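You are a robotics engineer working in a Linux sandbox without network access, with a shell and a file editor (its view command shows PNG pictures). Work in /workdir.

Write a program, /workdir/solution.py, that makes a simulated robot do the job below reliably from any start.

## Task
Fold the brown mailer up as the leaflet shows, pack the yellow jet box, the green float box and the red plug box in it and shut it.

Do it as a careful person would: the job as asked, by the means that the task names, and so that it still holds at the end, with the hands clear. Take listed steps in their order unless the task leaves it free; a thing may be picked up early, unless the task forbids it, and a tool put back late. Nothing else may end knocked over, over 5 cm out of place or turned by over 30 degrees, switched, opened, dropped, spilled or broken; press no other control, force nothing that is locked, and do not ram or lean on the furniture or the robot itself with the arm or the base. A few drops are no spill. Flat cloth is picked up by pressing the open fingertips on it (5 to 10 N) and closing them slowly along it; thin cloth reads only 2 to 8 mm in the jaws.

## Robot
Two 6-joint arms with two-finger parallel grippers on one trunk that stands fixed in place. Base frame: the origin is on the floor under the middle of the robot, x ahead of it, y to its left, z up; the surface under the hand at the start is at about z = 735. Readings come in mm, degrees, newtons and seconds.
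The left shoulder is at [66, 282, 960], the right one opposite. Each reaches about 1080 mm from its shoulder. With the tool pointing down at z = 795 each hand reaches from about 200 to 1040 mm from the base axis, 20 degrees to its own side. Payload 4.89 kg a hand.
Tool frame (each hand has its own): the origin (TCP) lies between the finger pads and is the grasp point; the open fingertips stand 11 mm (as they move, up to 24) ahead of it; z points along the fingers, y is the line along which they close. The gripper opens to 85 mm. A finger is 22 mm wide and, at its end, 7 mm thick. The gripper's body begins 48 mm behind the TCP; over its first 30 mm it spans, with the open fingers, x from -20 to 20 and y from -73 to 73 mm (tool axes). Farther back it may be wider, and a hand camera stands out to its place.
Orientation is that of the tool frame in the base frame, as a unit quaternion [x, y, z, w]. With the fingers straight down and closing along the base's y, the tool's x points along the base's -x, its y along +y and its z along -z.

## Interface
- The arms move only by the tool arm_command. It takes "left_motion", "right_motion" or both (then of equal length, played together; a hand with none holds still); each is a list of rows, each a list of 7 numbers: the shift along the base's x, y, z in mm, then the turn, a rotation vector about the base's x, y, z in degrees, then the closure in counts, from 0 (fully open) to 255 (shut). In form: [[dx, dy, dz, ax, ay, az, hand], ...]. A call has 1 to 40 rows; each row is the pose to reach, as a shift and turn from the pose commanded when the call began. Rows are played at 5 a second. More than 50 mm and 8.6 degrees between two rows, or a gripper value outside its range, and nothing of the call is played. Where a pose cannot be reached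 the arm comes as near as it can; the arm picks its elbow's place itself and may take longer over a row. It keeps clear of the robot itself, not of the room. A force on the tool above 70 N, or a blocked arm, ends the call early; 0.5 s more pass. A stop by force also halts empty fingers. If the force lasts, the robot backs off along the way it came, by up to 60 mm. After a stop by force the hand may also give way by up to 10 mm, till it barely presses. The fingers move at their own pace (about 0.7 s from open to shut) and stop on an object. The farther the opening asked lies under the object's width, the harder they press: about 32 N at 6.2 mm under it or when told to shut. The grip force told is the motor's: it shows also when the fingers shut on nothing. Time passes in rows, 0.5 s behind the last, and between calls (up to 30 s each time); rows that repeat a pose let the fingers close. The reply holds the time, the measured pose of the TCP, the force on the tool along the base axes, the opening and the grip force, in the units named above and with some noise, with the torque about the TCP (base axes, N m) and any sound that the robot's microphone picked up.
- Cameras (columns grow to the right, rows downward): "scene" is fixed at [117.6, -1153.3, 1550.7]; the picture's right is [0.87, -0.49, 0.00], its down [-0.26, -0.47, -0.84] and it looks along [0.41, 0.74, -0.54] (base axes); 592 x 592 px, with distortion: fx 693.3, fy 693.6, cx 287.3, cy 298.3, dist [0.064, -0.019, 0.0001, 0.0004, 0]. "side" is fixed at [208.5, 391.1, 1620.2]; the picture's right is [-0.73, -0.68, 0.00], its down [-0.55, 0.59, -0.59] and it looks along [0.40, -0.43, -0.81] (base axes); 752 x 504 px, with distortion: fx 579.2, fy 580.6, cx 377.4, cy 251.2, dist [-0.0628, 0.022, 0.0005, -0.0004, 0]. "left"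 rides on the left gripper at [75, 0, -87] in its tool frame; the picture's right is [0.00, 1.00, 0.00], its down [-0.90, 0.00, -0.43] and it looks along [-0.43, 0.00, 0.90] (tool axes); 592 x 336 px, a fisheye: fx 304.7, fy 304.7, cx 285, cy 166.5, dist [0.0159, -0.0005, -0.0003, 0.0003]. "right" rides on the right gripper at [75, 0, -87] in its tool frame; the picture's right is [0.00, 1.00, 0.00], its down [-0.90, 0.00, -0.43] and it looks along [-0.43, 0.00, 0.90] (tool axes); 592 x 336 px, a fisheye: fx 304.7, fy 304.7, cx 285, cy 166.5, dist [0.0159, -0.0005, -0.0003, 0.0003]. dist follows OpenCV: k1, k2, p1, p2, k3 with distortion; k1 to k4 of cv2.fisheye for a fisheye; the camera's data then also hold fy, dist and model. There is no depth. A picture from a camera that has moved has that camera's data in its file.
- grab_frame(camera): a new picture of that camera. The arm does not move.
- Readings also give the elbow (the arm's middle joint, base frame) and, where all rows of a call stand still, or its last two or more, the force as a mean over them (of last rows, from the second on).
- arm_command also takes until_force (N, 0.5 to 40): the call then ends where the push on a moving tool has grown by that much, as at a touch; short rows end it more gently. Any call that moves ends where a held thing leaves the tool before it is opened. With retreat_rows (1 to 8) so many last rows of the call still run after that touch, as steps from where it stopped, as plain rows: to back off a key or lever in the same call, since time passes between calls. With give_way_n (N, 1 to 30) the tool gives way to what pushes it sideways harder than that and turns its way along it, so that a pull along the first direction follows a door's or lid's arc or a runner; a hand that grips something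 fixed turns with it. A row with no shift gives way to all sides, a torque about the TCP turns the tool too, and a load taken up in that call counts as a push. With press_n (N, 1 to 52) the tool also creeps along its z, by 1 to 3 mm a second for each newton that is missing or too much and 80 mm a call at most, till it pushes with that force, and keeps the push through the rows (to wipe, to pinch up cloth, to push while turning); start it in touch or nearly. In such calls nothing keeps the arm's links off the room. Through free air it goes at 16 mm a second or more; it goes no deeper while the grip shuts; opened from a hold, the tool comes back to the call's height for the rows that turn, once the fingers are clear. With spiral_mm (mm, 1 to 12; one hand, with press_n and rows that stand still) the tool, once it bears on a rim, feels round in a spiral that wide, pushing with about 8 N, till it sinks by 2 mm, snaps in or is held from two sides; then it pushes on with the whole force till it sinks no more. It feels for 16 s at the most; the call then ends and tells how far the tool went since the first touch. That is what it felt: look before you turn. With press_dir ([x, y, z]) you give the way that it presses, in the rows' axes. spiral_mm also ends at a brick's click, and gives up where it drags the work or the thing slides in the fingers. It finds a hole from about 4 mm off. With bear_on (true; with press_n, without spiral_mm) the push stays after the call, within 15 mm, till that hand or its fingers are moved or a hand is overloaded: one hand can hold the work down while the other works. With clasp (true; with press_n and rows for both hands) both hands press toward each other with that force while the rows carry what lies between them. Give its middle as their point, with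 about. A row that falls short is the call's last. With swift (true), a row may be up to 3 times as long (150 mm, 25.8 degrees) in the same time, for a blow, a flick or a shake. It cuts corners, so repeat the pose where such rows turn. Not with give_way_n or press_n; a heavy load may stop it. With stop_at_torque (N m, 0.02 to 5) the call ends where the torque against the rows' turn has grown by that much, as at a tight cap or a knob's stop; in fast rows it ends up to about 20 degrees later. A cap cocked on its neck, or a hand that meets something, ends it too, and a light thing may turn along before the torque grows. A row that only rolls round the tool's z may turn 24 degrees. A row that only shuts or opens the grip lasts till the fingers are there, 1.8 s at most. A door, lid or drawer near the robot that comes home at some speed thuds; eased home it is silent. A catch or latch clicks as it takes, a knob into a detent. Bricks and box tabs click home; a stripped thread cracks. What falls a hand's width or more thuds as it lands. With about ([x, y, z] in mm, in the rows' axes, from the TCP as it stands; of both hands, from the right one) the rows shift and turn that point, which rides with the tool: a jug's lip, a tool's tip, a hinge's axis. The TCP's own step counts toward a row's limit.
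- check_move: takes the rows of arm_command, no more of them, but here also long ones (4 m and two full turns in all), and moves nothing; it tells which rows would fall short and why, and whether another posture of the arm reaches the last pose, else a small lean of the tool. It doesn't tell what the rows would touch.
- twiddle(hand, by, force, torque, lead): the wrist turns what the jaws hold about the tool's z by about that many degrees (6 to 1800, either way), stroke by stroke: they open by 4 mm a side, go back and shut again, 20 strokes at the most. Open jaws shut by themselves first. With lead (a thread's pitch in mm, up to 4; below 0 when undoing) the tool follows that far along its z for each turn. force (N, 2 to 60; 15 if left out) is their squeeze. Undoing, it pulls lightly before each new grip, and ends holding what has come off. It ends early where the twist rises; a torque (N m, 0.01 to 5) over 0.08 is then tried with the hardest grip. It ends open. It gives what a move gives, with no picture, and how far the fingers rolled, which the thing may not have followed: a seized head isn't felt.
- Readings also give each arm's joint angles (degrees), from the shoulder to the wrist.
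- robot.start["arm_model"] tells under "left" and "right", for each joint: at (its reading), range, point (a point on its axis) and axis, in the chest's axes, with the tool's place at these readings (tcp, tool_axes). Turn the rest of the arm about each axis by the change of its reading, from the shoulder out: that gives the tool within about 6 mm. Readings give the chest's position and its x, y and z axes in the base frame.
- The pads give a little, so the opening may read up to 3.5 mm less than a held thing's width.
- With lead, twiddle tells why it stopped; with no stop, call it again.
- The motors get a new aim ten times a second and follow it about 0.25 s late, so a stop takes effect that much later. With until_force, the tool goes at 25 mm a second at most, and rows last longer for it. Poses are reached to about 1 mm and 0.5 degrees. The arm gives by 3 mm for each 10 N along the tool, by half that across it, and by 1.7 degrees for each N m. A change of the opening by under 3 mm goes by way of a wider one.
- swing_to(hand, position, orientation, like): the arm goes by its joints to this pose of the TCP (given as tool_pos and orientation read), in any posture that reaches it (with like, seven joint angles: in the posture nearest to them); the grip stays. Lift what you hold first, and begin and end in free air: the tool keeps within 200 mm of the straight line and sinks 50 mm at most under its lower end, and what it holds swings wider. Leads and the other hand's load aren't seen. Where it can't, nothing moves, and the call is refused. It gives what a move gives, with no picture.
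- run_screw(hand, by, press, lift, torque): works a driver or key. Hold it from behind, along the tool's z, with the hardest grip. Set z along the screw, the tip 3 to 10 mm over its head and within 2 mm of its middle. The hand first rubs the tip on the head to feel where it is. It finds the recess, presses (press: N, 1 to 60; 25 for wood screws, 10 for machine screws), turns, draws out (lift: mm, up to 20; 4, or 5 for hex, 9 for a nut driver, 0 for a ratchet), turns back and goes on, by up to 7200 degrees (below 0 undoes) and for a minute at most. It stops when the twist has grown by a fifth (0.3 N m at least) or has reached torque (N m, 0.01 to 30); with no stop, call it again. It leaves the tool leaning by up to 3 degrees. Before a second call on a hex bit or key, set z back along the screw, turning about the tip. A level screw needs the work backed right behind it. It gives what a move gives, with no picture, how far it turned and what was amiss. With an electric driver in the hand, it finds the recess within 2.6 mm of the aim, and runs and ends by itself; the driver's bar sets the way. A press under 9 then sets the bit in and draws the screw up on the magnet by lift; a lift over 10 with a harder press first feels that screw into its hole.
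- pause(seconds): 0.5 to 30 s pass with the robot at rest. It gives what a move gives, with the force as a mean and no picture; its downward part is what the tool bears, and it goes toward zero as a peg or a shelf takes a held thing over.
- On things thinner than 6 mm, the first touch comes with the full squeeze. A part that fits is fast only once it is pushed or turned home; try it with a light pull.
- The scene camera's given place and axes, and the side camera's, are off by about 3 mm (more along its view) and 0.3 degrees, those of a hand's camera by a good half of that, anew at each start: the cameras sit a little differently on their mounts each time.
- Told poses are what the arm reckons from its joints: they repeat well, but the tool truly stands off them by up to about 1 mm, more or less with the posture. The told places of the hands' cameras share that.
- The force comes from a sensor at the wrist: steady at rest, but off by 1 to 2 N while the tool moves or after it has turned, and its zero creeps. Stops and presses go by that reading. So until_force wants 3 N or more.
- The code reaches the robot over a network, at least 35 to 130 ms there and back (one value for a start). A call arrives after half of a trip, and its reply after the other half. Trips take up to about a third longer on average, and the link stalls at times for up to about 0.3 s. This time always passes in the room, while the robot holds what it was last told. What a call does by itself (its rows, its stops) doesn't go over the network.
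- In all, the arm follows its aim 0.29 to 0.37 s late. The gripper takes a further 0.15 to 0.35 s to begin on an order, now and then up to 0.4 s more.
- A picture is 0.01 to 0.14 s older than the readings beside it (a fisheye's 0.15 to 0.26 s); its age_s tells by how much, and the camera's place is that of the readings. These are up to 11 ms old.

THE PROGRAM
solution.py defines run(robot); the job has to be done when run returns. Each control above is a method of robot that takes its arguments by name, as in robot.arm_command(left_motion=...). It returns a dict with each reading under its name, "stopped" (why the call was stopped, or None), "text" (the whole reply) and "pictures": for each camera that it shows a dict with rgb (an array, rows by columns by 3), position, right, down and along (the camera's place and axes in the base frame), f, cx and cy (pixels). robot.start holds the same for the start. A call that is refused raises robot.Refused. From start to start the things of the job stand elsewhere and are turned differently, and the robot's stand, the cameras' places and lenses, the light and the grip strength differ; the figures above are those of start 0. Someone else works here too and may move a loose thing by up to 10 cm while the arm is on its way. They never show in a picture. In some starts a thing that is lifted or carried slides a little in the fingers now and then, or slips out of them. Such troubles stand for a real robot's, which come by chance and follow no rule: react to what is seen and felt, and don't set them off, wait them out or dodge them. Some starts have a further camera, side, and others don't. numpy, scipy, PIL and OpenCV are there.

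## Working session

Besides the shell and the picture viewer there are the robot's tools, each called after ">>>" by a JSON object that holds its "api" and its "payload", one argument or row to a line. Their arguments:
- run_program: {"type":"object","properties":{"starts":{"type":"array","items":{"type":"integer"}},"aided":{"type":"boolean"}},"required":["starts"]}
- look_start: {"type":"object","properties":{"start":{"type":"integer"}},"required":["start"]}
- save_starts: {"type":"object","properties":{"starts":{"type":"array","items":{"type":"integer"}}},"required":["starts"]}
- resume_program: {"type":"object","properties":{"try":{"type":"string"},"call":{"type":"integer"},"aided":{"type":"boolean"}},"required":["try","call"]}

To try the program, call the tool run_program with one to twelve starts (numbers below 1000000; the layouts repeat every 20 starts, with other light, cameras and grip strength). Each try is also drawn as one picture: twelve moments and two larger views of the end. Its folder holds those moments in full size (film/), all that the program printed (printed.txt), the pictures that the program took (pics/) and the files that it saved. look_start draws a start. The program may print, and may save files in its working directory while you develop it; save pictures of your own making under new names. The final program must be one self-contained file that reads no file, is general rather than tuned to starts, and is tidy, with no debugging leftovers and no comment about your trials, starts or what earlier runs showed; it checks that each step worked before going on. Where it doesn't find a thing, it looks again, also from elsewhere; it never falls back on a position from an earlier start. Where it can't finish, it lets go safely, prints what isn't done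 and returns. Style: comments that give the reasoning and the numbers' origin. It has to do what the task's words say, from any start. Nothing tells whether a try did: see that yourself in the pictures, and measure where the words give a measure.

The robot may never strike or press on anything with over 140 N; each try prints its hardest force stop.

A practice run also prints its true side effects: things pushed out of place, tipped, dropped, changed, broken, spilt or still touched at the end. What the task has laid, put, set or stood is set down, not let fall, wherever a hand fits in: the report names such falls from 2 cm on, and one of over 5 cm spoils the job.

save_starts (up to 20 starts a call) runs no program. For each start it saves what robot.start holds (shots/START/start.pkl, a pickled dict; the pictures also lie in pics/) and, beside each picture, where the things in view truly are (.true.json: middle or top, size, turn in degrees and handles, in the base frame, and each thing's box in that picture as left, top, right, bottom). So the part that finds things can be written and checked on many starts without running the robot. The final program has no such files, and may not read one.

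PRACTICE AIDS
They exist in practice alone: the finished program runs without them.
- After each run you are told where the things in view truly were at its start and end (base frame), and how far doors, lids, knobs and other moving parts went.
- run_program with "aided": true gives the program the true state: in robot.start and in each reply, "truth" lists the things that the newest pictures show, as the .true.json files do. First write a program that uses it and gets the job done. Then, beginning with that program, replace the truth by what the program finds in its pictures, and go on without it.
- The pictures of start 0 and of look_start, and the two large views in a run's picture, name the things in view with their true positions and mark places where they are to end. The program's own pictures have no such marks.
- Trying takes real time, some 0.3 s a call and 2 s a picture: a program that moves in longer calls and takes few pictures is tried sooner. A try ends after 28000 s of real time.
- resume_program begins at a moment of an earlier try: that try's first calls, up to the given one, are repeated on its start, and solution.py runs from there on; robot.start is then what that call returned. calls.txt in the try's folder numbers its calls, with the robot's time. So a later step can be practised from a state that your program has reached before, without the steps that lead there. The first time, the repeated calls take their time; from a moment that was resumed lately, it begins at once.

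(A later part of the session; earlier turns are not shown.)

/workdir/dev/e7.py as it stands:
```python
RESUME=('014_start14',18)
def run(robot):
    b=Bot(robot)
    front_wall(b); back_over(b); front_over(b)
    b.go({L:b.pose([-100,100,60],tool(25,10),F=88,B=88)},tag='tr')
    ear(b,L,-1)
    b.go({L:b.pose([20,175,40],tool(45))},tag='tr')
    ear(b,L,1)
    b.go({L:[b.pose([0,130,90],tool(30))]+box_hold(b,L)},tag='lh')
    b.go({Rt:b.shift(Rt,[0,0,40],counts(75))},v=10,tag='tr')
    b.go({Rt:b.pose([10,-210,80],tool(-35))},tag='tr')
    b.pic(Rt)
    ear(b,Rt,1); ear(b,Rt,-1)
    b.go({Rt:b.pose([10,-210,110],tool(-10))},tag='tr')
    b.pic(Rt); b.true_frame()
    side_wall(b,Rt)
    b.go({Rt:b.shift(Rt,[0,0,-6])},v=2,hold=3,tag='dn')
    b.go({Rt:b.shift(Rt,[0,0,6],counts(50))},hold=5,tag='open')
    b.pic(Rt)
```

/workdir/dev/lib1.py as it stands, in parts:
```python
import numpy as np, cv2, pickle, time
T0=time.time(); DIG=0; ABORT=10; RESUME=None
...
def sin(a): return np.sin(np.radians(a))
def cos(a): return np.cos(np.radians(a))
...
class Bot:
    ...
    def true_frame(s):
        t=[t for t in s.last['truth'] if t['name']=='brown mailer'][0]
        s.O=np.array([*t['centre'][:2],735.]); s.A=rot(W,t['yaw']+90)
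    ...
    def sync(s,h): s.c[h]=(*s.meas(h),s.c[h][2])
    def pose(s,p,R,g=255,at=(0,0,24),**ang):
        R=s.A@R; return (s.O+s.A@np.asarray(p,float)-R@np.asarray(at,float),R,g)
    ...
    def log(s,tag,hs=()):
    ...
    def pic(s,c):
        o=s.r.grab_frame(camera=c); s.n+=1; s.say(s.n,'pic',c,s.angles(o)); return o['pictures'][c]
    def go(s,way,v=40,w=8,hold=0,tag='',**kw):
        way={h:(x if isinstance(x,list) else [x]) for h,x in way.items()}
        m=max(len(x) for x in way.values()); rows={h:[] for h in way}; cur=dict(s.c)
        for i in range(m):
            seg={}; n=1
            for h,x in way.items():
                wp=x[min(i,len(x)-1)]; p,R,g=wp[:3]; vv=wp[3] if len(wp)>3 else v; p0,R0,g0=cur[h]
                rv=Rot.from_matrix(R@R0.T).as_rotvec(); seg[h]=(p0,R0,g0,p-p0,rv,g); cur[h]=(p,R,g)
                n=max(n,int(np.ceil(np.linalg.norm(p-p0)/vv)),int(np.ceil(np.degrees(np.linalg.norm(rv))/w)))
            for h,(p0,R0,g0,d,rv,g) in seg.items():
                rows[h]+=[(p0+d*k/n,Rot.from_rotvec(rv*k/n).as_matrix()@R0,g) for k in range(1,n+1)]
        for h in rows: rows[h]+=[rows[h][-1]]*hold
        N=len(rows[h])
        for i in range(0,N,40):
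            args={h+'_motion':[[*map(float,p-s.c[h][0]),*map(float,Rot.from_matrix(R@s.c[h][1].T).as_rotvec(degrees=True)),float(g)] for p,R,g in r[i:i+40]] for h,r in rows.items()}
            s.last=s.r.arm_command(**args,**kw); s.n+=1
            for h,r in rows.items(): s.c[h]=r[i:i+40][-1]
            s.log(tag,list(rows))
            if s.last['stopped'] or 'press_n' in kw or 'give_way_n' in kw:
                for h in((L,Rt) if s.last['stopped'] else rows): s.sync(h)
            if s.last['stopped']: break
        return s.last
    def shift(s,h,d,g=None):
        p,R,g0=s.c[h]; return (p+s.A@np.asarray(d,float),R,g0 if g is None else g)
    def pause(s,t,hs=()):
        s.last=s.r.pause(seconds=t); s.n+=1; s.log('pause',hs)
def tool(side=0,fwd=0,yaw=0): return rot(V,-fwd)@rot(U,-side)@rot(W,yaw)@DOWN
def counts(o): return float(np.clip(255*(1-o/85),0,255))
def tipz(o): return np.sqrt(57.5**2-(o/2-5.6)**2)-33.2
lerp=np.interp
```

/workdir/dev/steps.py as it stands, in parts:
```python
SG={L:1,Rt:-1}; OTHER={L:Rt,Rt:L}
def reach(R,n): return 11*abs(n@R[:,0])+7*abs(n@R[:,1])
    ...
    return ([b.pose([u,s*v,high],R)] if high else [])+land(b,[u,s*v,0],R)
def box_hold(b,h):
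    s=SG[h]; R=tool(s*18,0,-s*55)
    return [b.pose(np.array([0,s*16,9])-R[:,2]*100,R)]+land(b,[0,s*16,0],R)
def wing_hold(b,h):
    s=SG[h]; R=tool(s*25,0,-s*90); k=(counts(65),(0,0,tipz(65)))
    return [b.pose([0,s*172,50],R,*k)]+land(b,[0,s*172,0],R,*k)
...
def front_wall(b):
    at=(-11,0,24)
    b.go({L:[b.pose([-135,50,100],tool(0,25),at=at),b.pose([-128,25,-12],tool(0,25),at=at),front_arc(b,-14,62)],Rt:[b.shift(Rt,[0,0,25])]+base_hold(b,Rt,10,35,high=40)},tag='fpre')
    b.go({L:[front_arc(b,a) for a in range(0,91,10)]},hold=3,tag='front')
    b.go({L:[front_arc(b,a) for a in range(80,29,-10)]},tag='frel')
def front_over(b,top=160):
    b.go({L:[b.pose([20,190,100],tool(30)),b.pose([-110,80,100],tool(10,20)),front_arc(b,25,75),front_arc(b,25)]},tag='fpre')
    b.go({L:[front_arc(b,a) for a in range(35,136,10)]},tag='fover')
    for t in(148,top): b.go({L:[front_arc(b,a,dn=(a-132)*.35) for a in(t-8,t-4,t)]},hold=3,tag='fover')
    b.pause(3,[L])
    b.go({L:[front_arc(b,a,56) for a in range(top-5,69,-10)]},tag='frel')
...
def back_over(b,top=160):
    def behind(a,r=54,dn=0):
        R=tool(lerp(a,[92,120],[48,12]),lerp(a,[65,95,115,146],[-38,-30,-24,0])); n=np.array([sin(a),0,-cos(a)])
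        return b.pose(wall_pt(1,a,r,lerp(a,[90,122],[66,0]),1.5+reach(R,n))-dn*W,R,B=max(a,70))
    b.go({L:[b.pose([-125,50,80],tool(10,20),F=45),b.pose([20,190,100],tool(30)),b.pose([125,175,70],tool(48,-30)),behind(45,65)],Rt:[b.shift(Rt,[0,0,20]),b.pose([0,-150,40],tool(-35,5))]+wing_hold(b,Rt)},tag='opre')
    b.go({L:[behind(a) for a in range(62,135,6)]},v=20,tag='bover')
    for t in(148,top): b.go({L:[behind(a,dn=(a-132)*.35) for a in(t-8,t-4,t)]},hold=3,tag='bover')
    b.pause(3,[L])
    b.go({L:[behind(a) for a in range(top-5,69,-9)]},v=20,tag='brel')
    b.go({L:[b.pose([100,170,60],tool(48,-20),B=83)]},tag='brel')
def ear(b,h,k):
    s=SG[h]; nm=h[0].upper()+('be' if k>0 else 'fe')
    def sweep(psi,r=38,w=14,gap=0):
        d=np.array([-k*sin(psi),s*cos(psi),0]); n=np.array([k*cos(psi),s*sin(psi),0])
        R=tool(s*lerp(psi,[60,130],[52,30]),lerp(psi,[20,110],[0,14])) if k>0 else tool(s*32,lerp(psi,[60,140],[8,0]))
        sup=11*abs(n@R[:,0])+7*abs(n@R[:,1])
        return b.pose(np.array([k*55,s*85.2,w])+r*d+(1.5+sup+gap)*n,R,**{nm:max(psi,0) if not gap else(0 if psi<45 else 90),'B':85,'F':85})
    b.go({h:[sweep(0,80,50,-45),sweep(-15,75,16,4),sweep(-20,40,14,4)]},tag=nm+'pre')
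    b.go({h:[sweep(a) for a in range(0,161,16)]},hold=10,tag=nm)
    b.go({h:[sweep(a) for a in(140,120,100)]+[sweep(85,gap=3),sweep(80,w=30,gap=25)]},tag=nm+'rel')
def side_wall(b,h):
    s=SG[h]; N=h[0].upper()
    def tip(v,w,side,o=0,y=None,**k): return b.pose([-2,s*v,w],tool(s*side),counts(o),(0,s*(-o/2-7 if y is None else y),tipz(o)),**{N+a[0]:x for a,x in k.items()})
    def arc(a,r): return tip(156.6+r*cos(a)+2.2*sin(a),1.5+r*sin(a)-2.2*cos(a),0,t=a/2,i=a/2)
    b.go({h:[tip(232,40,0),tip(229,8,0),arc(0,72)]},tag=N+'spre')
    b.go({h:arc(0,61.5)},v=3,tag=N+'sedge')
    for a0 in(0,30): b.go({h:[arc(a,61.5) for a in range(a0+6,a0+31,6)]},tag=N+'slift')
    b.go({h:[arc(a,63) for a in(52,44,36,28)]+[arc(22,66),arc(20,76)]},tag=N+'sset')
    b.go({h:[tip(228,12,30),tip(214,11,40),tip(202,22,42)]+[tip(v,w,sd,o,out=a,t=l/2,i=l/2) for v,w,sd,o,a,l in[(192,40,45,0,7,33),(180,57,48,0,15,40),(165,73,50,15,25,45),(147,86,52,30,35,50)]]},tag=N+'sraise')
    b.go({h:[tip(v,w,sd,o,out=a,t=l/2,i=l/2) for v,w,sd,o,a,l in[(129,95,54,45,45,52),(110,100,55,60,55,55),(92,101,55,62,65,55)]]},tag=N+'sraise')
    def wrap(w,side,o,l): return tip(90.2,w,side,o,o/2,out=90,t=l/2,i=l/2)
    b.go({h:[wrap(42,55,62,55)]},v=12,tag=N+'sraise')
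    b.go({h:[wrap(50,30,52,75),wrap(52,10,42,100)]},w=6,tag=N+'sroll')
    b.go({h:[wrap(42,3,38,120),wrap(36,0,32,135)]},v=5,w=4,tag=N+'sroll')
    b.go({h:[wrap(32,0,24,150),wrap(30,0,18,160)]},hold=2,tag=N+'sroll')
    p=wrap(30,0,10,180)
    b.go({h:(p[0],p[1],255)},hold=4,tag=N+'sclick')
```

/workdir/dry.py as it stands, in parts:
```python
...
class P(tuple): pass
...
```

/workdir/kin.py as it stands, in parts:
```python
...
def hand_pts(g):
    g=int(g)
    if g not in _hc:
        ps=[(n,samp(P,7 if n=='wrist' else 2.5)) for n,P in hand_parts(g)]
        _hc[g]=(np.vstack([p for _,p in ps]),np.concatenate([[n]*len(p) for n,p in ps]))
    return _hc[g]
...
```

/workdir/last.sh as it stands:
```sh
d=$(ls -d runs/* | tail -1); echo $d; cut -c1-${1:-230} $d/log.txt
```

```bash
cd /workdir; sh last.sh 300 | sed 's/t=[0-9./]* //; s/tip[^ ]* e/e/g'
```

```text
runs/019_start14
19 fpre | l e[0.3,0.4,-0.1] F[-0.9,-0.4,-0.6] o0.0 | r e[0.1,0.2,4.9] F[-3.3,-0.9,11.8] o0.0 B=70 Lid=1 [([509,84,736],-90,0)]
20 front | l e[-1.4,0.1,-0.5] F[-3.4,-0.7,-2.5] o0.0 B=68 F=86 [([512,84,736],-91,0)]
21 frel | l e[0.1,-0.3,0.1] F[-0.2,-0.1,-0.6] o0.0 F=43
22 opre | l e[0.2,0.5,0.3] F[1.3,5.2,0.9] o0.0 | r e[0.7,-0.1,6.7] F[-3.9,5.3,17.6] o66.5  [([512,84,737],-91,0)]
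23 bover | l e[0.2,-0.1,1.0] F[2.3,0.2,1.3] o0.0 B=133 [([511,84,737],-91,0)]
24 bover | l e[2.5,0.6,7.0] F[6.8,2.6,17.7] o0.0 B=144 Lbe=-12 Rbe=-12 [([510,84,736],-90,0)]
25 bover | l e[4.6,0.6,14.9] F[8.0,3.5,37.2] o0.0 B=152 Lbe=-32 Rbe=-32
26 pause | l e[0.6,0.5,5.4] F[2.8,3.0,21.5] o0.0 B=162 Lbe=-75 Rbe=-75 [([509,84,736],-90,0)]
27 brel | l e[-0.4,-0.2,-0.2] F[0.6,5.2,1.1] o0.0 B=94 Lbe=-36 Rbe=-36 [([510,84,737],-90,0)]
28 brel | l e[0.8,-0.2,-0.1] F[1.3,4.1,0.3] o0.0 
29 fpre | l e[-0.2,0.3,0.5] F[-0.5,-0.3,-0.5] o0.0 
30 fover | l e[-0.4,0.3,0.5] F[-1.7,1.9,2.6] o0.0 F=132 [([513,84,736],-91,0)]
31 fover | l e[-0.7,-0.0,6.9] F[-9.7,2.5,20.1] o0.0 F=144 Lfe=-13 Rfe=-13
32 fover | l e[-1.3,0.2,13.5] F[-15.2,4.7,36.9] o0.0 F=154 Lfe=-35 Rfe=-35
33 pause | l e[1.6,-0.0,6.6] F[-2.4,1.2,20.7] o0.0 F=162 Lfe=-75 Rfe=-75
34 frel | l e[-0.2,0.9,-0.5] F[0.5,0.1,-0.4] o0.0 F=92 Lfe=-37 Rfe=-37 [([513,84,737],-91,0)]
35 tr | l e[0.1,0.1,-0.3] F[0.2,1.9,-0.1] o0.0 
36 Lfepre | l e[-1.1,1.0,0.2] F[-3.1,6.2,1.6] o0.0 F=91 Lfe=-62 [([523,82,737],-94,0)]
37 pic scene 
38 pic left 
39 pic right 
```

```bash
cd /workdir
python3 - <<'E'
s=open('/workdir/dev/steps.py').read()
a=s.index('def ear('); e=s.index('def side_wall')
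s=s[:a]+'''def ear(b,h,k):
    s=SG[h]; nm=h[0].upper()+('be' if k>0 else 'fe')
    def sweep(psi,r=38,w=14,gap=0):
        d=np.array([-k*sin(psi),s*cos(psi),0]); n=np.array([k*cos(psi),s*sin(psi),0])
        R=tool(s*lerp(psi,[-40,0,60,130],[35,52,52,30]),lerp(psi,[-50,20,110],[-30,0,16])) if k>0 else tool(s*lerp(psi,[-50,30],[5,32]),lerp(psi,[-20,60,140],[18,8,0]))
        return b.pose(np.array([k*54,s*85.2,w])+r*d+(1.5+reach(R,n)+gap)*n,R,**{nm:max(psi,-37) if not gap else(-37 if psi<45 else 90),'B':90,'F':90})
    R=sweep(-50)[1]
    b.go({h:[b.pose([k*118,s*150,60],b.A.T@R),b.pose([k*116,s*100,18],b.A.T@R),sweep(-50,40,14,2)]},tag=nm+'pre')
    b.go({h:[sweep(a) for a in range(-32,161,16)]},hold=10,tag=nm)
    b.go({h:[sweep(a) for a in(140,120,100)]+[sweep(85,gap=3),sweep(80,w=30,gap=25),b.pose([k*20,s*170,60],tool(s*35))]},tag=nm+'rel')
'''+s[e:]
s=s.replace("deep=8","deep=12").replace("top=160","top=157")
s=s.replace("""b.go({L:[b.pose([100,170,60],tool(48,-20),B=83)]},tag='brel')""","""b.go({L:[b.pose([125,90,55],tool(48,-30),B=90),b.pose([120,170,60],tool(40,-20))]},tag='brel')""")
open('/workdir/dev/steps.py','w').write(s)
s=open('/workdir/dev/e7.py').read()
s=s.replace("('014_start14',18)","('019_start14',34)").replace("    front_wall(b); back_over(b); front_over(b)\n    b.go({L:b.pose([-100,100,60],tool(25,10),F=88,B=88)},tag='tr')\n","    b.true_frame(); b.go({L:b.pose([-115,20,60],tool(5,18)),Rt:b.shift(Rt,[0,0,-4])},tag='tr')\n").replace("    b.go({L:b.pose([20,175,40],tool(45))},tag='tr')\n","")
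open('/workdir/dev/e7.py','w').write(s)
E
cat dev/steps.py dev/e7.py > /tmp/x.py; python3 dry.py /tmp/x.py 510,83 x Lfe,Lbe,lh | sed 's/|r.*//' | cut -c1-170 | grep -E ':|SHORT'; cat dev/lib1.py dev/steps.py dev/e7.py > solution.py
```

```text
Lfe.0 |l q[8,22,150,192,82,8] Lfe*0 Lfe:pad1 
Lfe.1 |l Lfe*0 Lfe:pad2 
Lfe.2 |l Lfe*0 Lfe:pad4 
Lfe.3 |l Lfe*0 Lfe:pad4 
Lfe.9 |l Lfe*0 Lfe:fol5 
Lfe.10 |l Lfe*0 Lfe:fol4 
Lfe.11 |l Lfe*0 Lfe:fol3 
Lfe.12 |l q[1,26,133,160,58,1] Lfe*0 Lfe:link0 
Lferel.0 |l q[0,26,132,159,58,0] Lfe*0 Lfe:fol3 
Lferel.1 |l Lfe*0 Lfe:fol4 
Lbe.0 |l q[-7,39,102,114,54,-8] Lbe*0 Lbe:pad0 
Lbe.1 |l Lbe*0 Lbe:pad0 
Lbe.2 |l Lbe*0 Lbe:pad2 
Lbe.3 |l Lbe*0 Lbe:pad3 
Lbe.9 |l Lfe:fol0 Lbe*0 
Lbe.10 |l Lfe:fol0 Lbe*0 
Lbe.11 |l Lfe:link0 Lbe*0 
Lbe.12 |l q[2,32,133,182,61,2] Lfe:link3 Lbe*0 
Lberel.0 |l q[1,31,135,183,60,1] Lfe:link0 Lbe*0 
Lberel.1 |l Lfe:pad0 Lbe*0 
lh.2 |l Lid:coup0 Lw:coup1 
lh.3 |l Lid:coup0 Lw:coup1 
lh.4 |l q[13,31,123,157,72,-42] base*0 base:pad1 F:coup4 B:coup0 Lid:coup0 Lbe:coup0 Lw:coup1 table4 
```

```bash
cd /workdir; python3 - <<'E'
from kin import *
for o in(0,10,25,50,85):
    p,n=hand_pts(counts(o)); h=tipz(o)-p[:,2]
    print(o,round(tipz(o),1),' '.join(f'{z}:{abs(p[(abs(h-z)<1.5)&(n!="cam"),1]).max():.0f}' for z in(1,15,30,40,45,50,55,60,65,70,75,80,85,90,100,110,120)))
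E
```

```text
0 24.0 1:7 15:9 30:14 40:23 45:28 50:33 55:36 60:41 65:46 70:49 75:54 80:58 85:62 90:62 100:50 110:38 120:40
10 24.3 1:12 15:14 30:19 40:28 45:33 50:38 55:41 60:45 65:48 70:52 75:55 80:59 85:62 90:63 100:55 110:38 120:40
25 23.9 1:20 15:22 30:27 40:36 45:41 50:45 55:47 60:50 65:52 70:55 75:57 80:60 85:63 90:65 100:63 110:39 120:40
50 20.9 1:32 15:34 30:39 40:48 45:53 50:56 55:58 60:59 65:61 70:62 75:63 80:64 85:65 90:66 100:68 110:40 120:40
85 10.9 1:50 15:52 30:57 40:66 45:71 50:74 55:73 60:73 65:72 70:72 75:71 80:70 85:69 90:69 100:68 110:40 120:39
```

```bash
cd /workdir; python3 - <<'E'
s=open('/workdir/dev/steps.py').read()
a=s.index('def box_hold'); e=s.index('def wing_hold')
s=s[:a]+'''def front_hold(b,h,via=()):
    s=SG[h]; R=tool(s*8,0,-s*90); P=lambda w,g: b.pose([-54,s*50,w],R,g)
    b.go({h:[*via,P(95,counts(30)),P(42,counts(30))+(20,)]},tag='fh')
    b.go({h:P(42,255)},tag='fh')
    b.go({h:P(38,255)},v=2,tag='fh')
def front_free(b,h):
    b.go({h:b.shift(h,[0,0,4])},tag='ff')
    b.go({h:b.shift(h,[0,0,0],counts(30))},tag='ff')
    b.go({h:b.shift(h,[0,0,50])},tag='ff')
'''+s[e:]
open('/workdir/dev/steps.py','w').write(s)
open('/workdir/dev/e7.py','w').write('''RESUME=('019_start14',34)
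def run(robot):
    b=Bot(robot); b.true_frame()
    b.go({L:[b.pose([-115,20,60],tool(5,18)),b.pose([-110,190,90],tool(15)),b.pose([60,200,90],tool(30))],Rt:b.shift(Rt,[0,0,40],counts(75))},v=25,tag='tr')
    front_hold(b,Rt,[b.pose([-40,-170,100],tool(-15,0,90),counts(75))])
    b.pic(L); b.pause(.5); b.true_frame()
    ear(b,L,1); ear(b,L,-1)
    front_free(b,Rt)
    b.go({Rt:b.pose([10,-210,100],tool(-25))},tag='tr')
    front_hold(b,L,[b.pose([-30,150,100],tool(20))])
    b.pic(Rt)
    ear(b,Rt,1); ear(b,Rt,-1)
    for h in(Rt,L):
        b.go({h:b.pose([10,SG[h]*210,110],tool(SG[h]*10))},tag='tr')
        if h==L: front_hold(b,Rt)
        b.pic(h); b.pause(.5); b.true_frame()
        side_wall(b,h)
        b.go({h:b.shift(h,[0,0,-6])},v=2,hold=3,tag='dn')
        b.go({h:b.shift(h,[0,0,6])},tag='up')
        b.go({h:b.shift(h,[0,0,0],counts(40))},tag='open')
        b.go({h:b.shift(h,[0,0,70])},tag='up')
        b.pic(h)
        front_free(b,OTHER[h])
''')
E
cat dev/steps.py dev/e7.py > /tmp/x.py; python3 dry.py /tmp/x.py 510,83 x | grep -E 'SHORT|HH[0-2]|cam|body|coup' | cut -c1-170 | head -20; cat dev/lib1.py dev/steps.py dev/e7.py > solution.py
```

```text
(no output)
```

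>>> {"api": "resume_program", "payload": {
  "try": "019_start14",
  "call": 34,
  "aided": true
}}

```text
start 14: the program ran to its end; ended at 177 s after 44 calls; force stops 0; side effects: parts mailer front is still touched; parts mailer right side is still touched; parts mailer right inner is still touched; picture: runs/020_start14/film.png
truly, at the start (base frame, mm): brown mailer middle [510.0, 83.0, 736.0], turned -90.0 degrees; yellow jet box middle [510.0, 402.0, 743.0], turned -81.0 degrees; brown mailer inside top [514.0, 83.0, 738.0], turned -90.0 degrees; green float box middle [678.0, 319.0, 747.0], turned -146.0 degrees; red plug box middle [494.0, -287.0, 746.0], turned -45.0 degrees; brown mailer left inner wall middle [509.0, 275.0, 736.0], turned to 0.0 degrees (shut 90.0, open 0.0); brown mailer left wall top middle [509.0, 240.0, 736.0], turned to 0.0 degrees (shut 90.0, open 0.0); brown mailer left outer wall middle [510.0, 204.0, 736.0], turned to -0.0 degrees (shut 90.0, open 0.0); brown mailer left front ear middle [425.0, 192.0, 736.0], turned to -0.0 degrees (shut 90.0, open 0.0); brown mailer left back ear middle [595.0, 192.0, 736.0], turned to 0.0 degrees (shut 90.0, open 0.0); brown mailer left lid wing middle [681.0, 184.0, 736.0], turned to 0.0 degrees (shut 90.0, open 0.0); mailer leaflet middle [747.0, -348.0, 868.0], turned -91.0 degrees; brown mailer right back ear middle [595.0, -25.0, 736.0], turned to 0.0 degrees (shut 90.0, open 0.0); brown mailer front wall middle [424.0, 83.0, 736.0], turned to -0.0 degrees (shut 90.0, open 0.0); brown mailer right lid wing middle [682.0, -17.0, 736.0], turned to 0.0 degrees (shut 90.0, open 0.0); brown mailer back wall middle [597.0, 83.0, 736.0], turned to -0.0 degrees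 (shut 90.0, open 0.0)
truly, at the end (base frame, mm): brown mailer middle [516.0, 85.0, 737.0], turned -91.0 degrees; yellow jet box middle [510.0, 402.0, 743.0], turned -81.0 degrees; brown mailer inside top [520.0, 85.0, 738.0], turned -91.0 degrees; green float box middle [678.0, 319.0, 747.0], turned -146.0 degrees; red plug box middle [494.0, -287.0, 746.0], turned -45.0 degrees; brown mailer right wall top middle [515.0, 0.0, 804.0], turned to 50.2 degrees (shut 90.0, open 0.0); brown mailer right inner wall middle [515.0, 5.0, 774.0], turned to 126.3 degrees (shut 90.0, open 0.0); brown mailer right outer wall middle [515.0, -3.0, 769.0], turned to 90.5 degrees (shut 90.0, open 0.0); brown mailer right front ear middle [484.0, 1.0, 768.0], turned to 90.1 degrees (shut 90.0, open 0.0); brown mailer right back ear middle [548.0, 0.0, 770.0], turned to 90.0 degrees (shut 90.0, open 0.0); brown mailer left front ear middle [486.0, 172.0, 768.0], turned to 87.0 degrees (shut 90.0, open 0.0); brown mailer front wall middle [462.0, 86.0, 769.0], turned to 89.9 degrees (shut 90.0, open 0.0); brown mailer right lid wing middle [578.0, -17.0, 854.0], turned to 0.0 degrees (shut 90.0, open 0.0); brown mailer left back ear middle [550.0, 172.0, 770.0], turned to 85.5 degrees (shut 90.0, open 0.0); brown mailer back wall middle [573.0, 85.0, 769.0], turned to 84.9 degrees (shut 90.0, open 0.0); brown mailer left outer wall middle [517.0, 206.0, 737.0], turned to 0.1 degrees (shut 90.0, open 0.0)
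truly, parts that move: brown mailer left inner wall turns from 90 (shut) to 0 (open) degrees: 0 at the start, 0 to 0 on the way, 0 at the end; brown mailer left wall top turns from 90 (shut) to 0 (open) degrees: 0 at the start, 0 to 0.1 on the way, 0.1 at the end; brown mailer left outer wall turns from 90 (shut) to 0 (open) degrees: -0 at the start, -0 to 0.1 on the way, 0.1 at the end; brown mailer left front ear turns from 90 (shut) to 0 (open) degrees: -0 at the start, -74.7 to 157.3 on the way, 87 at the end; brown mailer left back ear turns from 90 (shut) to 0 (open) degrees: 0 at the start, -74.8 to 155 on the way, 85.5 at the end; brown mailer left lid wing turns from 90 (shut) to 0 (open) degrees: 0 at the start, -0.1 to 0 on the way, -0.1 at the end; brown mailer right back ear turns from 90 (shut) to 0 (open) degrees: 0 at the start, -74.8 to 153.4 on the way, 90 at the end; brown mailer front wall turns from 90 (shut) to 0 (open) degrees: -0 at the start, -0 to 161.9 on the way, 89.9 at the end
```

```bash
cd /workdir; sh last.sh 300 | sed 's/t=[0-9./]* //; s/tip[^ ]* e/e/g' | grep -vE ' (tr|ff|pic|pause) .*[0-9a-z] $'
```

```text
runs/020_start14
35 tr | l e[0.3,-0.2,0.1] F[-0.3,2.6,0.3] o0.0 | r e[-0.4,0.1,0.2] F[-3.5,3.5,0.5] o75.6 Lbe=-36 Rbe=-36 Rfe=-37 [([513,84,736],-91,0)]
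36 fh | r e[-0.1,0.3,-0.1] F[-2.8,3.3,0.0] o30.5 B=94 F=92
37 fh | r e[-0.1,0.2,-0.4] F[-2.8,3.2,-0.0] o2.9 F=90 [([513,84,737],-91,0)]
38 fh | r e[0.3,0.4,3.6] F[-3.7,3.9,6.3] o2.9 B=93 [([514,84,737],-91,0)]
40 pause 
41 Lbepre | l e[0.5,0.5,-0.5] F[1.3,4.1,0.8] o0.0 
42 Lbe | l e[-0.1,0.4,0.0] F[-0.5,2.8,-0.4] o0.0 B=85 Lbe=155 Lfe=-37 Lid=1 [([515,84,736],-91,0)]
43 Lberel | l e[0.5,0.5,-0.1] F[1.0,3.1,0.0] o0.0 Lbe=86 [([514,84,737],-91,0)]
44 Lfepre | l e[0.4,1.0,0.2] F[-0.9,0.1,-0.3] o0.0 
45 Lfe | l e[0.4,0.7,-0.2] F[1.6,3.3,0.4] o0.0 Lfe=157
46 Lferel | l e[-0.1,0.0,0.1] F[0.6,2.5,0.0] o0.0 Lfe=87
47 ff | r e[0.0,-0.1,-0.5] F[-3.2,3.1,-1.0] o2.9  [([513,84,737],-91,0)]
48 ff | r e[0.1,-0.3,-0.4] F[-3.5,2.7,-0.4] o30.0  [([513,84,736],-91,0)]
51 fh | l e[0.2,0.5,-0.1] F[2.2,-2.0,0.5] o30.0 
52 fh | l e[0.3,0.5,-0.4] F[1.8,-1.7,0.5] o2.9  [([514,84,737],-91,0)]
53 fh | l e[0.7,0.4,3.5] F[0.3,-1.0,12.0] o2.9  [([515,84,737],-91,0)]
55 Rbepre | r e[-0.1,0.4,-0.3] F[1.0,-0.7,-0.4] o0.0 
56 Rbe | r e[-0.6,-0.0,0.5] F[-1.5,-0.3,0.2] o0.0 Rbe=153 [([516,84,737],-91,0)]
57 Rberel | r e[-0.8,-0.1,0.1] F[-0.8,0.6,-0.9] o0.0 Rbe=85 [([515,84,737],-91,0)]
58 Rfepre | r e[-0.4,0.4,0.5] F[-1.2,0.7,-0.3] o0.0 
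59 Rfe | r e[0.4,-0.0,0.0] F[0.3,-0.9,-0.4] o0.0 Rfe=159
60 Rferel | r e[-0.5,0.3,0.5] F[-0.1,0.5,-1.1] o0.0 Rfe=88
63 pause 
64 Rspre | r e[0.1,0.3,0.3] F[-0.3,-1.0,1.5] o0.0  [([516,84,737],-91,0)]
65 Rsedge | r e[0.3,-2.2,0.5] F[0.4,-7.8,0.9] o0.0  [([515,85,737],-91,0)]
66 Rslift | r e[0.2,-1.9,0.0] F[1.0,-6.3,1.2] o0.0 Ri=14 Rt=14
67 Rslift | r e[0.3,-1.2,1.3] F[0.5,-5.5,4.4] o0.0 Ri=42 Rt=17
68 Rsset | r e[-0.4,0.4,0.2] F[-0.4,0.5,-0.7] o0.0 Ri=18 Rt=5
69 Rsraise | r e[-0.3,-0.1,0.4] F[-1.2,-1.4,-1.0] o30.0 Ri=32 Ro=39 Rt=13 [([516,84,737],-91,0)]
70 Rsraise | r e[-0.4,-0.5,0.2] F[-1.6,-0.8,-0.4] o61.9 Rbe=87 Ri=30 Ro=74 Rt=12
71 Rsraise | r e[0.2,-0.6,0.5] F[-0.3,-1.8,0.0] o61.9 Rbe=90 Rfe=90 Ri=38 Ro=90 Rt=18 [([516,84,736],-91,0)]
72 Rsroll | r e[-0.1,-0.1,1.6] F[0.0,-0.4,1.4] o41.5 Ri=78 Rt=31 [([516,85,736],-91,0)]
73 Rsroll | r e[-0.3,0.4,0.8] F[-1.2,0.6,1.7] o31.9 Ri=112 Ro=89
74 Rsroll | r e[-0.1,-1.0,0.5] F[-0.4,0.7,0.8] o14.9 Ri=129 Ro=90 Rt=40 [([515,84,737],-91,0)]
75 Rsclick | r e[0.7,3.1,0.3] F[-0.3,-4.9,-0.6] o12.5 STOP:stopped in row 2 (right hand): the held thing left the tool; Ri=128 Rt=45 [([516,85,737],-91,0)]
76 pic scene Rt=46
77 pic left Ri=127 Rt=48
78 pic right Rt=50
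```

```bash
cd /workdir; python3 - <<'E'
s=open('/workdir/dev/lib1.py').read()
a=s.index("        for i in range(0,N,40):"); e=s.index("    def shift")
s=s[:a]+'''        i=0; tries=0
        while i<N:
            args={h+'_motion':[[*map(float,p-s.c[h][0]),*map(float,Rot.from_matrix(R@s.c[h][1].T).as_rotvec(degrees=True)),float(g)] for p,R,g in r[i:i+40]] for h,r in rows.items()}
            s.last=s.r.arm_command(**args,**kw); s.n+=1; why=s.last['stopped']
            for h,r in rows.items(): s.c[h]=r[i:i+40][-1]
            if why and 'left the tool' in why and tries<4:
                s.last['stopped']=None; tries+=1
                for h in(L,Rt): rows.setdefault(h,[s.c[h]]*N); s.sync(h)
                s.log(tag+'(left)',list(way)); i+=int(re.search(r'row (\\d+)',why).group(1))-1; continue
            s.log(tag,list(way)); i+=40
            if why or 'press_n' in kw or 'give_way_n' in kw:
                for h in((L,Rt) if why else rows): s.sync(h)
            if why: break
        return s.last
'''+s[e:]
s=s.replace("pickle, time","pickle, time, re")
open('/workdir/dev/lib1.py','w').write(s)
E
cat > dev/e8.py <<'E'
RESUME=('020_start14',74)
def run(robot):
    b=Bot(robot); b.pic(Rt); h=Rt
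    b.go({Rt:b.shift(Rt,[0,-4,0],255)},hold=6,tag='cl')
    for i in range(3): b.go({Rt:b.shift(Rt,[0,0,-3])},v=2,hold=3,tag='dn')
    b.pause(3,[Rt])
    b.go({h:b.shift(h,[0,0,9])},tag='up')
    b.go({Rt:b.shift(Rt,[0,0,0],counts(30))},hold=5,tag='open')
    b.pic(Rt)
E
cat dev/lib1.py dev/steps.py dev/e8.py > solution.py
```

```text
(no output)
```

>>> {"api": "resume_program", "payload": {
  "try": "020_start14",
  "call": 74,
  "aided": true
}}

```text
start 14: the program ran to its end; ended at 190 s after 9 calls; force stops 0; side effects: parts mailer front is still touched; parts mailer right inner is still touched; picture: runs/021_start14/film.png
truly, at the start (base frame, mm): brown mailer middle [510.0, 83.0, 736.0], turned -90.0 degrees; yellow jet box middle [510.0, 402.0, 743.0], turned -81.0 degrees; brown mailer inside top [514.0, 83.0, 738.0], turned -90.0 degrees; green float box middle [678.0, 319.0, 747.0], turned -146.0 degrees; red plug box middle [494.0, -287.0, 746.0], turned -45.0 degrees; brown mailer left inner wall middle [509.0, 275.0, 736.0], turned to 0.0 degrees (shut 90.0, open 0.0); brown mailer left wall top middle [509.0, 240.0, 736.0], turned to 0.0 degrees (shut 90.0, open 0.0); brown mailer left outer wall middle [510.0, 204.0, 736.0], turned to -0.0 degrees (shut 90.0, open 0.0); brown mailer left front ear middle [425.0, 192.0, 736.0], turned to -0.0 degrees (shut 90.0, open 0.0); brown mailer left back ear middle [595.0, 192.0, 736.0], turned to 0.0 degrees (shut 90.0, open 0.0); brown mailer left lid wing middle [681.0, 184.0, 736.0], turned to 0.0 degrees (shut 90.0, open 0.0); mailer leaflet middle [747.0, -348.0, 868.0], turned -91.0 degrees; brown mailer right back ear middle [595.0, -25.0, 736.0], turned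 to 0.0 degrees (shut 90.0, open 0.0); brown mailer front wall middle [424.0, 83.0, 736.0], turned to -0.0 degrees (shut 90.0, open 0.0); brown mailer right lid wing middle [682.0, -17.0, 736.0], turned to 0.0 degrees (shut 90.0, open 0.0); brown mailer back wall middle [597.0, 83.0, 736.0], turned to -0.0 degrees (shut 90.0, open 0.0)
truly, at the end (base frame, mm): brown mailer middle [515.0, 83.0, 737.0], turned -91.0 degrees; yellow jet box middle [510.0, 402.0, 743.0], turned -81.0 degrees; brown mailer inside top [519.0, 83.0, 738.0], turned -91.0 degrees; green float box middle [678.0, 319.0, 747.0], turned -146.0 degrees; red plug box middle [494.0, -287.0, 746.0], turned -45.0 degrees; brown mailer right wall top middle [514.0, -3.0, 804.0], turned to 48.9 degrees (shut 90.0, open 0.0); brown mailer right inner wall middle [514.0, 10.0, 776.0], turned to 112.6 degrees (shut 90.0, open 0.0); brown mailer right outer wall middle [514.0, -5.0, 769.0], turned to 89.1 degrees (shut 90.0, open 0.0); brown mailer right front ear middle [484.0, -1.0, 768.0], turned to 89.4 degrees (shut 90.0, open 0.0); brown mailer right back ear middle [547.0, -2.0, 770.0], turned to 89.4 degrees (shut 90.0, open 0.0); brown mailer left front ear middle [487.0, 170.0, 768.0], turned to 87.0 degrees (shut 90.0, open 0.0); brown mailer front wall middle [461.0, 84.0, 769.0], turned to 89.9 degrees (shut 90.0, open 0.0); brown mailer right lid wing middle [577.0, -19.0, 854.0], turned to 0.0 degrees (shut 90.0, open 0.0); brown mailer left back ear middle [550.0, 170.0, 770.0], turned to 85.5 degrees (shut 90.0, open 0.0); brown mailer back wall middle [572.0, 82.0, 769.0], turned to 85.0 degrees (shut 90.0, open 0.0); brown mailer left outer wall middle [518.0, 204.0, 737.0], turned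 to 0.1 degrees (shut 90.0, open 0.0)
truly, parts that move: brown mailer left inner wall turns from 90 (shut) to 0 (open) degrees: 0 at the start, 0 to 0 on the way, 0 at the end; brown mailer left wall top turns from 90 (shut) to 0 (open) degrees: 0 at the start, 0 to 0.1 on the way, 0.1 at the end; brown mailer left outer wall turns from 90 (shut) to 0 (open) degrees: -0 at the start, -0 to 0.1 on the way, 0.1 at the end; brown mailer left front ear turns from 90 (shut) to 0 (open) degrees: -0 at the start, -37.1 to 157.3 on the way, 87 at the end; brown mailer left back ear turns from 90 (shut) to 0 (open) degrees: 0 at the start, -36.3 to 155 on the way, 85.5 at the end; brown mailer left lid wing turns from 90 (shut) to 0 (open) degrees: 0 at the start, -0.1 to 0 on the way, -0.1 at the end; brown mailer right back ear turns from 90 (shut) to 0 (open) degrees: 0 at the start, -36.3 to 153.4 on the way, 89.4 at the end; brown mailer front wall turns from 90 (shut) to 0 (open) degrees: -0 at the start, -0 to 92.5 on the way, 89.9 at the end
```

```bash
cd /workdir; sh last.sh 300 | sed 's/t=[0-9./]* //'
```

```text
runs/021_start14
75 pic right B=85 F=90 Lbe=86 Lfe=87 Rbe=90 Rfe=90 Ri=129 Ro=90 R[([515,84,736],-91,0)]
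76 cl | r tip[-2.2,-85.7,30.1] e[-0.2,-0.4,-0.1] F[-0.6,1.3,1.6] o9.1 Ri=122 Rt=57 [([515,83,736],-91,0)]
77 dn | r tip[-2.2,-85.7,30.1] e[-0.2,-0.4,2.9] F[-1.7,-1.3,7.0] o9.1 Rt=58
78 dn | r tip[-2.2,-85.7,30.0] e[-0.2,-0.4,5.8] F[-3.5,-2.6,14.1] o9.1 Ri=121
79 dn | r tip[-2.1,-85.7,30.0] e[-0.1,-0.3,8.8] F[-5.4,-3.7,21.5] o9.1 Rt=59
80 pause | r tip[-1.9,-85.5,29.9] e[-0.0,-0.2,8.7] F[-4.6,-3.7,21.4] o9.1 Ri=120
81 up | r tip[-2.0,-85.5,29.9] e[-0.1,-0.2,-0.3] F[0.4,1.3,0.5] o9.1  [([515,84,737],-91,0)]
82 open | r tip[-2.3,-84.7,30.4] e[-0.3,0.4,0.2] F[-0.4,1.0,0.7] o30.0 Ri=113 Ro=89 Rt=49 [([515,83,737],-91,0)]
83 pic right 
```

```bash
cd /workdir; cat > dev/e8.py <<'E'
RESUME=('020_start14',71)
def run(robot):
    b=Bot(robot); b.pic(Rt); h=Rt; s=-1
    def wrap(w,side,o,v=90.2): return b.pose([-2,s*v,w],tool(s*side),counts(o),(0,s*o/2,tipz(o)))
    for x in[(50,48,48),(56,40,34),(60,20,22),(56,5,19),(45,0,19),(30,0,15),(30,0,11)]:
        b.go({h:wrap(*x)},v=4,w=5,hold=4,tag=str(x))
        if x[1]==20: b.pic(Rt)
    b.go({h:wrap(15,0,11)},v=4,hold=4,tag='dn')
    b.pause(3,[Rt])
    b.go({Rt:wrap(15,0,24)},hold=5,tag='open')
    b.pic(Rt)
E
cat dev/lib1.py dev/steps.py dev/e8.py > solution.py
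```

```text
(no output)
```

>>> {"api": "resume_program", "payload": {
  "try": "020_start14",
  "call": 71,
  "aided": true
}}

```text
start 14: the program ran to its end; ended at 197 s after 17 calls; force stops 0; side effects: parts mailer front is still touched; parts mailer right side is still touched; parts mailer right inner is still touched; picture: runs/022_start14/film.png
truly, at the start (base frame, mm): brown mailer middle [510.0, 83.0, 736.0], turned -90.0 degrees; yellow jet box middle [510.0, 402.0, 743.0], turned -81.0 degrees; brown mailer inside top [514.0, 83.0, 738.0], turned -90.0 degrees; green float box middle [678.0, 319.0, 747.0], turned -146.0 degrees; red plug box middle [494.0, -287.0, 746.0], turned -45.0 degrees; brown mailer left inner wall middle [509.0, 275.0, 736.0], turned to 0.0 degrees (shut 90.0, open 0.0); brown mailer left wall top middle [509.0, 240.0, 736.0], turned to 0.0 degrees (shut 90.0, open 0.0); brown mailer left outer wall middle [510.0, 204.0, 736.0], turned to -0.0 degrees (shut 90.0, open 0.0); brown mailer left front ear middle [425.0, 192.0, 736.0], turned to -0.0 degrees (shut 90.0, open 0.0); brown mailer left back ear middle [595.0, 192.0, 736.0], turned to 0.0 degrees (shut 90.0, open 0.0); brown mailer left lid wing middle [681.0, 184.0, 736.0], turned to 0.0 degrees (shut 90.0, open 0.0); mailer leaflet middle [747.0, -348.0, 868.0], turned -91.0 degrees; brown mailer right back ear middle [595.0, -25.0, 736.0], turned to 0.0 degrees (shut 90.0, open 0.0); brown mailer front wall middle [424.0, 83.0, 736.0], turned to -0.0 degrees (shut 90.0, open 0.0); brown mailer right lid wing middle [682.0, -17.0, 736.0], turned to 0.0 degrees (shut 90.0, open 0.0); brown mailer back wall middle [597.0, 83.0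, 736.0], turned to -0.0 degrees (shut 90.0, open 0.0)
truly, at the end (base frame, mm): brown mailer middle [515.0, 83.0, 737.0], turned -91.0 degrees; yellow jet box middle [510.0, 402.0, 743.0], turned -81.0 degrees; brown mailer inside top [519.0, 83.0, 738.0], turned -91.0 degrees; green float box middle [678.0, 319.0, 747.0], turned -146.0 degrees; red plug box middle [494.0, -287.0, 746.0], turned -45.0 degrees; brown mailer right inner wall middle [514.0, 9.0, 776.0], turned to 117.8 degrees (shut 90.0, open 0.0); brown mailer right outer wall middle [514.0, -5.0, 769.0], turned to 89.5 degrees (shut 90.0, open 0.0); brown mailer right front ear middle [483.0, -1.0, 768.0], turned to 89.5 degrees (shut 90.0, open 0.0); brown mailer right wall top middle [514.0, -3.0, 804.0], turned to 45.2 degrees (shut 90.0, open 0.0); brown mailer right back ear middle [546.0, -2.0, 770.0], turned to 89.4 degrees (shut 90.0, open 0.0); brown mailer left front ear middle [486.0, 170.0, 768.0], turned to 86.9 degrees (shut 90.0, open 0.0); brown mailer front wall middle [461.0, 84.0, 769.0], turned to 89.8 degrees (shut 90.0, open 0.0); brown mailer back wall middle [572.0, 82.0, 769.0], turned to 85.1 degrees (shut 90.0, open 0.0); brown mailer left back ear middle [550.0, 169.0, 770.0], turned to 85.5 degrees (shut 90.0, open 0.0); brown mailer right lid wing middle [577.0, -19.0, 854.0], turned to 0.0 degrees (shut 90.0, open 0.0); brown mailer left outer wall middle [517.0, 204.0, 737.0], turned to 0.1 degrees (shut 90.0, open 0.0)
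truly, parts that move: brown mailer left inner wall turns from 90 (shut) to 0 (open) degrees: 0 at the start, 0 to 0 on the way, 0 at the end; brown mailer left wall top turns from 90 (shut) to 0 (open) degrees: 0 at the start, 0 to 0.1 on the way, 0.1 at the end; brown mailer left outer wall turns from 90 (shut) to 0 (open) degrees: -0 at the start, -0 to 0.1 on the way, 0.1 at the end; brown mailer left front ear turns from 90 (shut) to 0 (open) degrees: -0 at the start, -37.1 to 157.3 on the way, 86.9 at the end; brown mailer left back ear turns from 90 (shut) to 0 (open) degrees: 0 at the start, -36.3 to 155 on the way, 85.5 at the end; brown mailer left lid wing turns from 90 (shut) to 0 (open) degrees: 0 at the start, -0.1 to 0 on the way, -0.1 at the end; brown mailer right back ear turns from 90 (shut) to 0 (open) degrees: 0 at the start, -36.3 to 153.4 on the way, 89.4 at the end; brown mailer front wall turns from 90 (shut) to 0 (open) degrees: -0 at the start, -0 to 92.5 on the way, 89.8 at the end
```

```bash
cd /workdir; sh last.sh 300 | sed 's/ t=[0-9./]* / /'
```

```text
runs/022_start14
72 pic right B=85 F=90 Lbe=86 Lfe=87 Rbe=90 Rfe=90 Ri=38 Ro=90 Rt=18 [([516,84,736],-91,0)]
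73 (50, 48, 48) | r tip[-1.8,-72.4,67.0] e[0.2,-0.3,0.9] F[-0.5,-0.5,1.0] o48.5 Ri=44 Rt=19
74 (56, 40, 34) | r tip[-1.8,-76.5,67.5] e[0.1,0.1,1.2] F[-0.5,0.1,1.7] o34.8 Ri=54 Rt=21
75 (60, 20, 22)(left) | r tip[-1.8,-78.9,66.7] e[0.0,0.0,0.0] F[-0.6,-0.6,2.5] o22.1 Ri=76
76 (60, 20, 22) | r tip[-1.9,-80.2,64.5] e[0.1,-0.5,0.6] F[-0.6,0.1,3.6] o22.1 Ri=85
77 pic right 
78 (56, 5, 19) | r tip[-1.7,-80.7,57.6] e[0.2,-0.0,0.6] F[-0.2,-0.6,3.0] o19.7 Ri=114 Ro=90
79 (45, 0, 19) | r tip[-1.5,-80.3,44.9] e[0.5,0.4,-0.3] F[-0.1,-1.2,3.1] o19.7 Ri=133 Rt=18
80 (30, 0, 15)(left) | r tip[-1.2,-81.6,34.5] e[0.0,0.0,0.0] F[-1.1,0.4,11.7] o29.5 Ri=126 Rt=28 [([515,83,737],-91,0)]
81 (30, 0, 15) | r tip[-1.4,-82.5,31.6] e[0.4,0.2,1.3] F[0.5,1.8,4.3] o16.8 Ri=130 Ro=90 Rt=36 [([515,83,736],-91,0)]
82 (30, 0, 11) | r tip[-2.1,-85.0,29.7] e[-0.1,-0.2,-0.6] F[-0.4,3.7,1.6] o12.5 Ri=124 Rt=50 [([515,83,737],-91,0)]
83 dn(left) | r tip[-2.5,-85.0,14.6] e[0.0,0.0,0.0] F[0.2,0.8,4.7] o12.0 Ri=122 Rt=54
84 dn(left) | r tip[-2.4,-85.0,14.5] e[0.0,0.0,0.0] F[-0.5,-0.0,-0.5] o12.0 
85 dn | r tip[-2.6,-84.9,14.8] e[-0.5,-0.3,-0.5] F[-0.9,-0.8,-2.3] o12.0 
86 pause | r tip[-2.5,-84.8,14.9] e[-0.4,-0.2,-0.4] F[-1.0,-0.7,-2.1] o12.0 
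87 open | r tip[-2.1,-78.5,15.6] e[-0.0,-0.3,0.7] F[-0.8,-1.5,0.3] o24.5 Ri=118 Ro=90 Rt=45
88 pic right  [([515,83,736],-91,0)]
```

```bash
cd /workdir
cat > dev/e8.py <<'E'
RESUME=('020_start14',74)
def run(robot):
    b=Bot(robot); b.pic(Rt); h=Rt; s=-1
    def P(w,fwd,o=10.5,v=85): return b.pose([-20,s*v,w],tool(0,fwd),counts(o),(15,0,-48))
    b.go({h:P(100,0)},v=4,hold=4,tag='cl')
    b.go({h:P(85,30)},v=4,w=5,tag='tilt')
    for w in(74,70,66,62,58):
        b.go({h:P(w,30)},v=2,hold=3,tag=str(w))
    b.pause(3,[Rt]); b.pic('scene')
    b.go({h:P(72,30)},v=4,tag='up')
    b.go({h:P(72,30,30)},hold=5,tag='open')
    b.pic(Rt)
E
cat dev/lib1.py dev/steps.py dev/e8.py > solution.py
```

```text
(no output)
```

>>> {"api": "resume_program", "payload": {
  "try": "020_start14",
  "call": 74,
  "aided": true
}}

```text
start 14: the program crashed; ended at 179 s after 4 calls; force stops 0; side effects: parts mailer front is still touched; parts mailer right side is still touched; parts mailer right inner is still touched; picture: runs/023_start14/film.png
truly, at the start (base frame, mm): brown mailer middle [510.0, 83.0, 736.0], turned -90.0 degrees; yellow jet box middle [510.0, 402.0, 743.0], turned -81.0 degrees; brown mailer inside top [514.0, 83.0, 738.0], turned -90.0 degrees; green float box middle [678.0, 319.0, 747.0], turned -146.0 degrees; red plug box middle [494.0, -287.0, 746.0], turned -45.0 degrees; brown mailer left inner wall middle [509.0, 275.0, 736.0], turned to 0.0 degrees (shut 90.0, open 0.0); brown mailer left wall top middle [509.0, 240.0, 736.0], turned to 0.0 degrees (shut 90.0, open 0.0); brown mailer left outer wall middle [510.0, 204.0, 736.0], turned to -0.0 degrees (shut 90.0, open 0.0); brown mailer left front ear middle [425.0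, 192.0, 736.0], turned to -0.0 degrees (shut 90.0, open 0.0); brown mailer left back ear middle [595.0, 192.0, 736.0], turned to 0.0 degrees (shut 90.0, open 0.0); brown mailer left lid wing middle [681.0, 184.0, 736.0], turned to 0.0 degrees (shut 90.0, open 0.0); mailer leaflet middle [747.0, -348.0, 868.0], turned -91.0 degrees; brown mailer right back ear middle [595.0, -25.0, 736.0], turned to 0.0 degrees (shut 90.0, open 0.0); brown mailer front wall middle [424.0, 83.0, 736.0], turned to -0.0 degrees (shut 90.0, open 0.0); brown mailer right lid wing middle [682.0, -17.0, 736.0], turned to 0.0 degrees (shut 90.0, open 0.0); brown mailer back wall middle [597.0, 83.0, 736.0], turned to -0.0 degrees (shut 90.0, open 0.0)
truly, at the end (base frame, mm): brown mailer middle [517.0, 83.0, 737.0], turned -91.0 degrees; yellow jet box middle [510.0, 402.0, 743.0], turned -81.0 degrees; brown mailer inside top [521.0, 83.0, 738.0], turned -91.0 degrees; green float box middle [678.0, 319.0, 747.0], turned -146.0 degrees; red plug box middle [494.0, -287.0, 746.0], turned -45.0 degrees; brown mailer right inner wall middle [516.0, 3.0, 774.0], turned to 122.2 degrees (shut 90.0, open 0.0); brown mailer right outer wall middle [516.0, -5.0, 769.0], turned to 90.4 degrees (shut 90.0, open 0.0); brown mailer right wall top middle [516.0, -2.0, 804.0], turned to 53.4 degrees (shut 90.0, open 0.0); brown mailer right front ear middle [486.0, -1.0, 768.0], turned to 90.0 degrees (shut 90.0, open 0.0); brown mailer left front ear middle [488.0, 170.0, 768.0], turned to 86.9 degrees (shut 90.0, open 0.0); brown mailer front wall middle [463.0, 84.0, 769.0], turned to 89.8 degrees (shut 90.0, open 0.0); brown mailer right lid wing middle [579.0, -18.0, 854.0], turned to 0.0 degrees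 (shut 90.0, open 0.0); brown mailer left back ear middle [551.0, 170.0, 770.0], turned to 85.5 degrees (shut 90.0, open 0.0); brown mailer back wall middle [574.0, 83.0, 769.0], turned to 85.0 degrees (shut 90.0, open 0.0); brown mailer left outer wall middle [518.0, 204.0, 737.0], turned to 0.3 degrees (shut 90.0, open 0.0); brown mailer lid middle [580.0, 83.0, 854.0], turned to 0.8 degrees (shut 90.0, open 0.0)
truly, parts that move: brown mailer left inner wall turns from 90 (shut) to 0 (open) degrees: 0 at the start, 0 to 0 on the way, 0 at the end; brown mailer left wall top turns from 90 (shut) to 0 (open) degrees: 0 at the start, 0 to 0 on the way, 0 at the end; brown mailer left outer wall turns from 90 (shut) to 0 (open) degrees: -0 at the start, -0 to 0.3 on the way, 0.3 at the end; brown mailer left front ear turns from 90 (shut) to 0 (open) degrees: -0 at the start, -0 to 87 on the way, 86.9 at the end; brown mailer left back ear turns from 90 (shut) to 0 (open) degrees: 0 at the start, 0 to 85.5 on the way, 85.5 at the end; brown mailer left lid wing turns from 90 (shut) to 0 (open) degrees: 0 at the start, 0 to 0 on the way, 0 at the end; brown mailer right back ear turns from 90 (shut) to 0 (open) degrees: 0 at the start, 0 to 0 on the way, 0 at the end; brown mailer front wall turns from 90 (shut) to 0 (open) degrees: -0 at the start, -0 to 89.9 on the way, 89.8 at the end
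Traceback (most recent call last):
  File "solution.py", line 186, in run
    b.go({h:P(85,30)},v=4,w=5,tag='tilt')
    ~~~~^^^^^^^^^^^^^^^^^^^^^^^^^^^^^^^^^
  File "solution.py", line 71, in go
    s.last=s.r.arm_command(**args,**kw); s.n+=1; why=s.last['stopped']
           ~~~~~~~~~~~~~~~^^^^^^^^^^^^^
Refused: row 1 steps farther than a row can; nothing moved
```

```bash
cd /workdir; sh last.sh 300 | sed 's/ t=[0-9./]* / /'
```

```text
runs/023_start14
75 pic right B=85 F=90 Lbe=86 Lfe=87 Rfe=90 Ri=129 Ro=90 Rt=41 [([515,84,736],-91,0)]
76 cl | r tip[-3.9,-84.8,29.2] e[1.0,0.1,1.2] F[2.9,2.9,3.4] o12.0 Ri=124 Rt=51 [([514,83,736],-92,0)]
77 tilt(left) | r tip[8.6,-84.2,28.1] e[0.0,0.0,0.0] F[1.7,-1.4,-0.5] o11.5 Ri=122 Rt=53 [([516,83,737],-91,0)]
```

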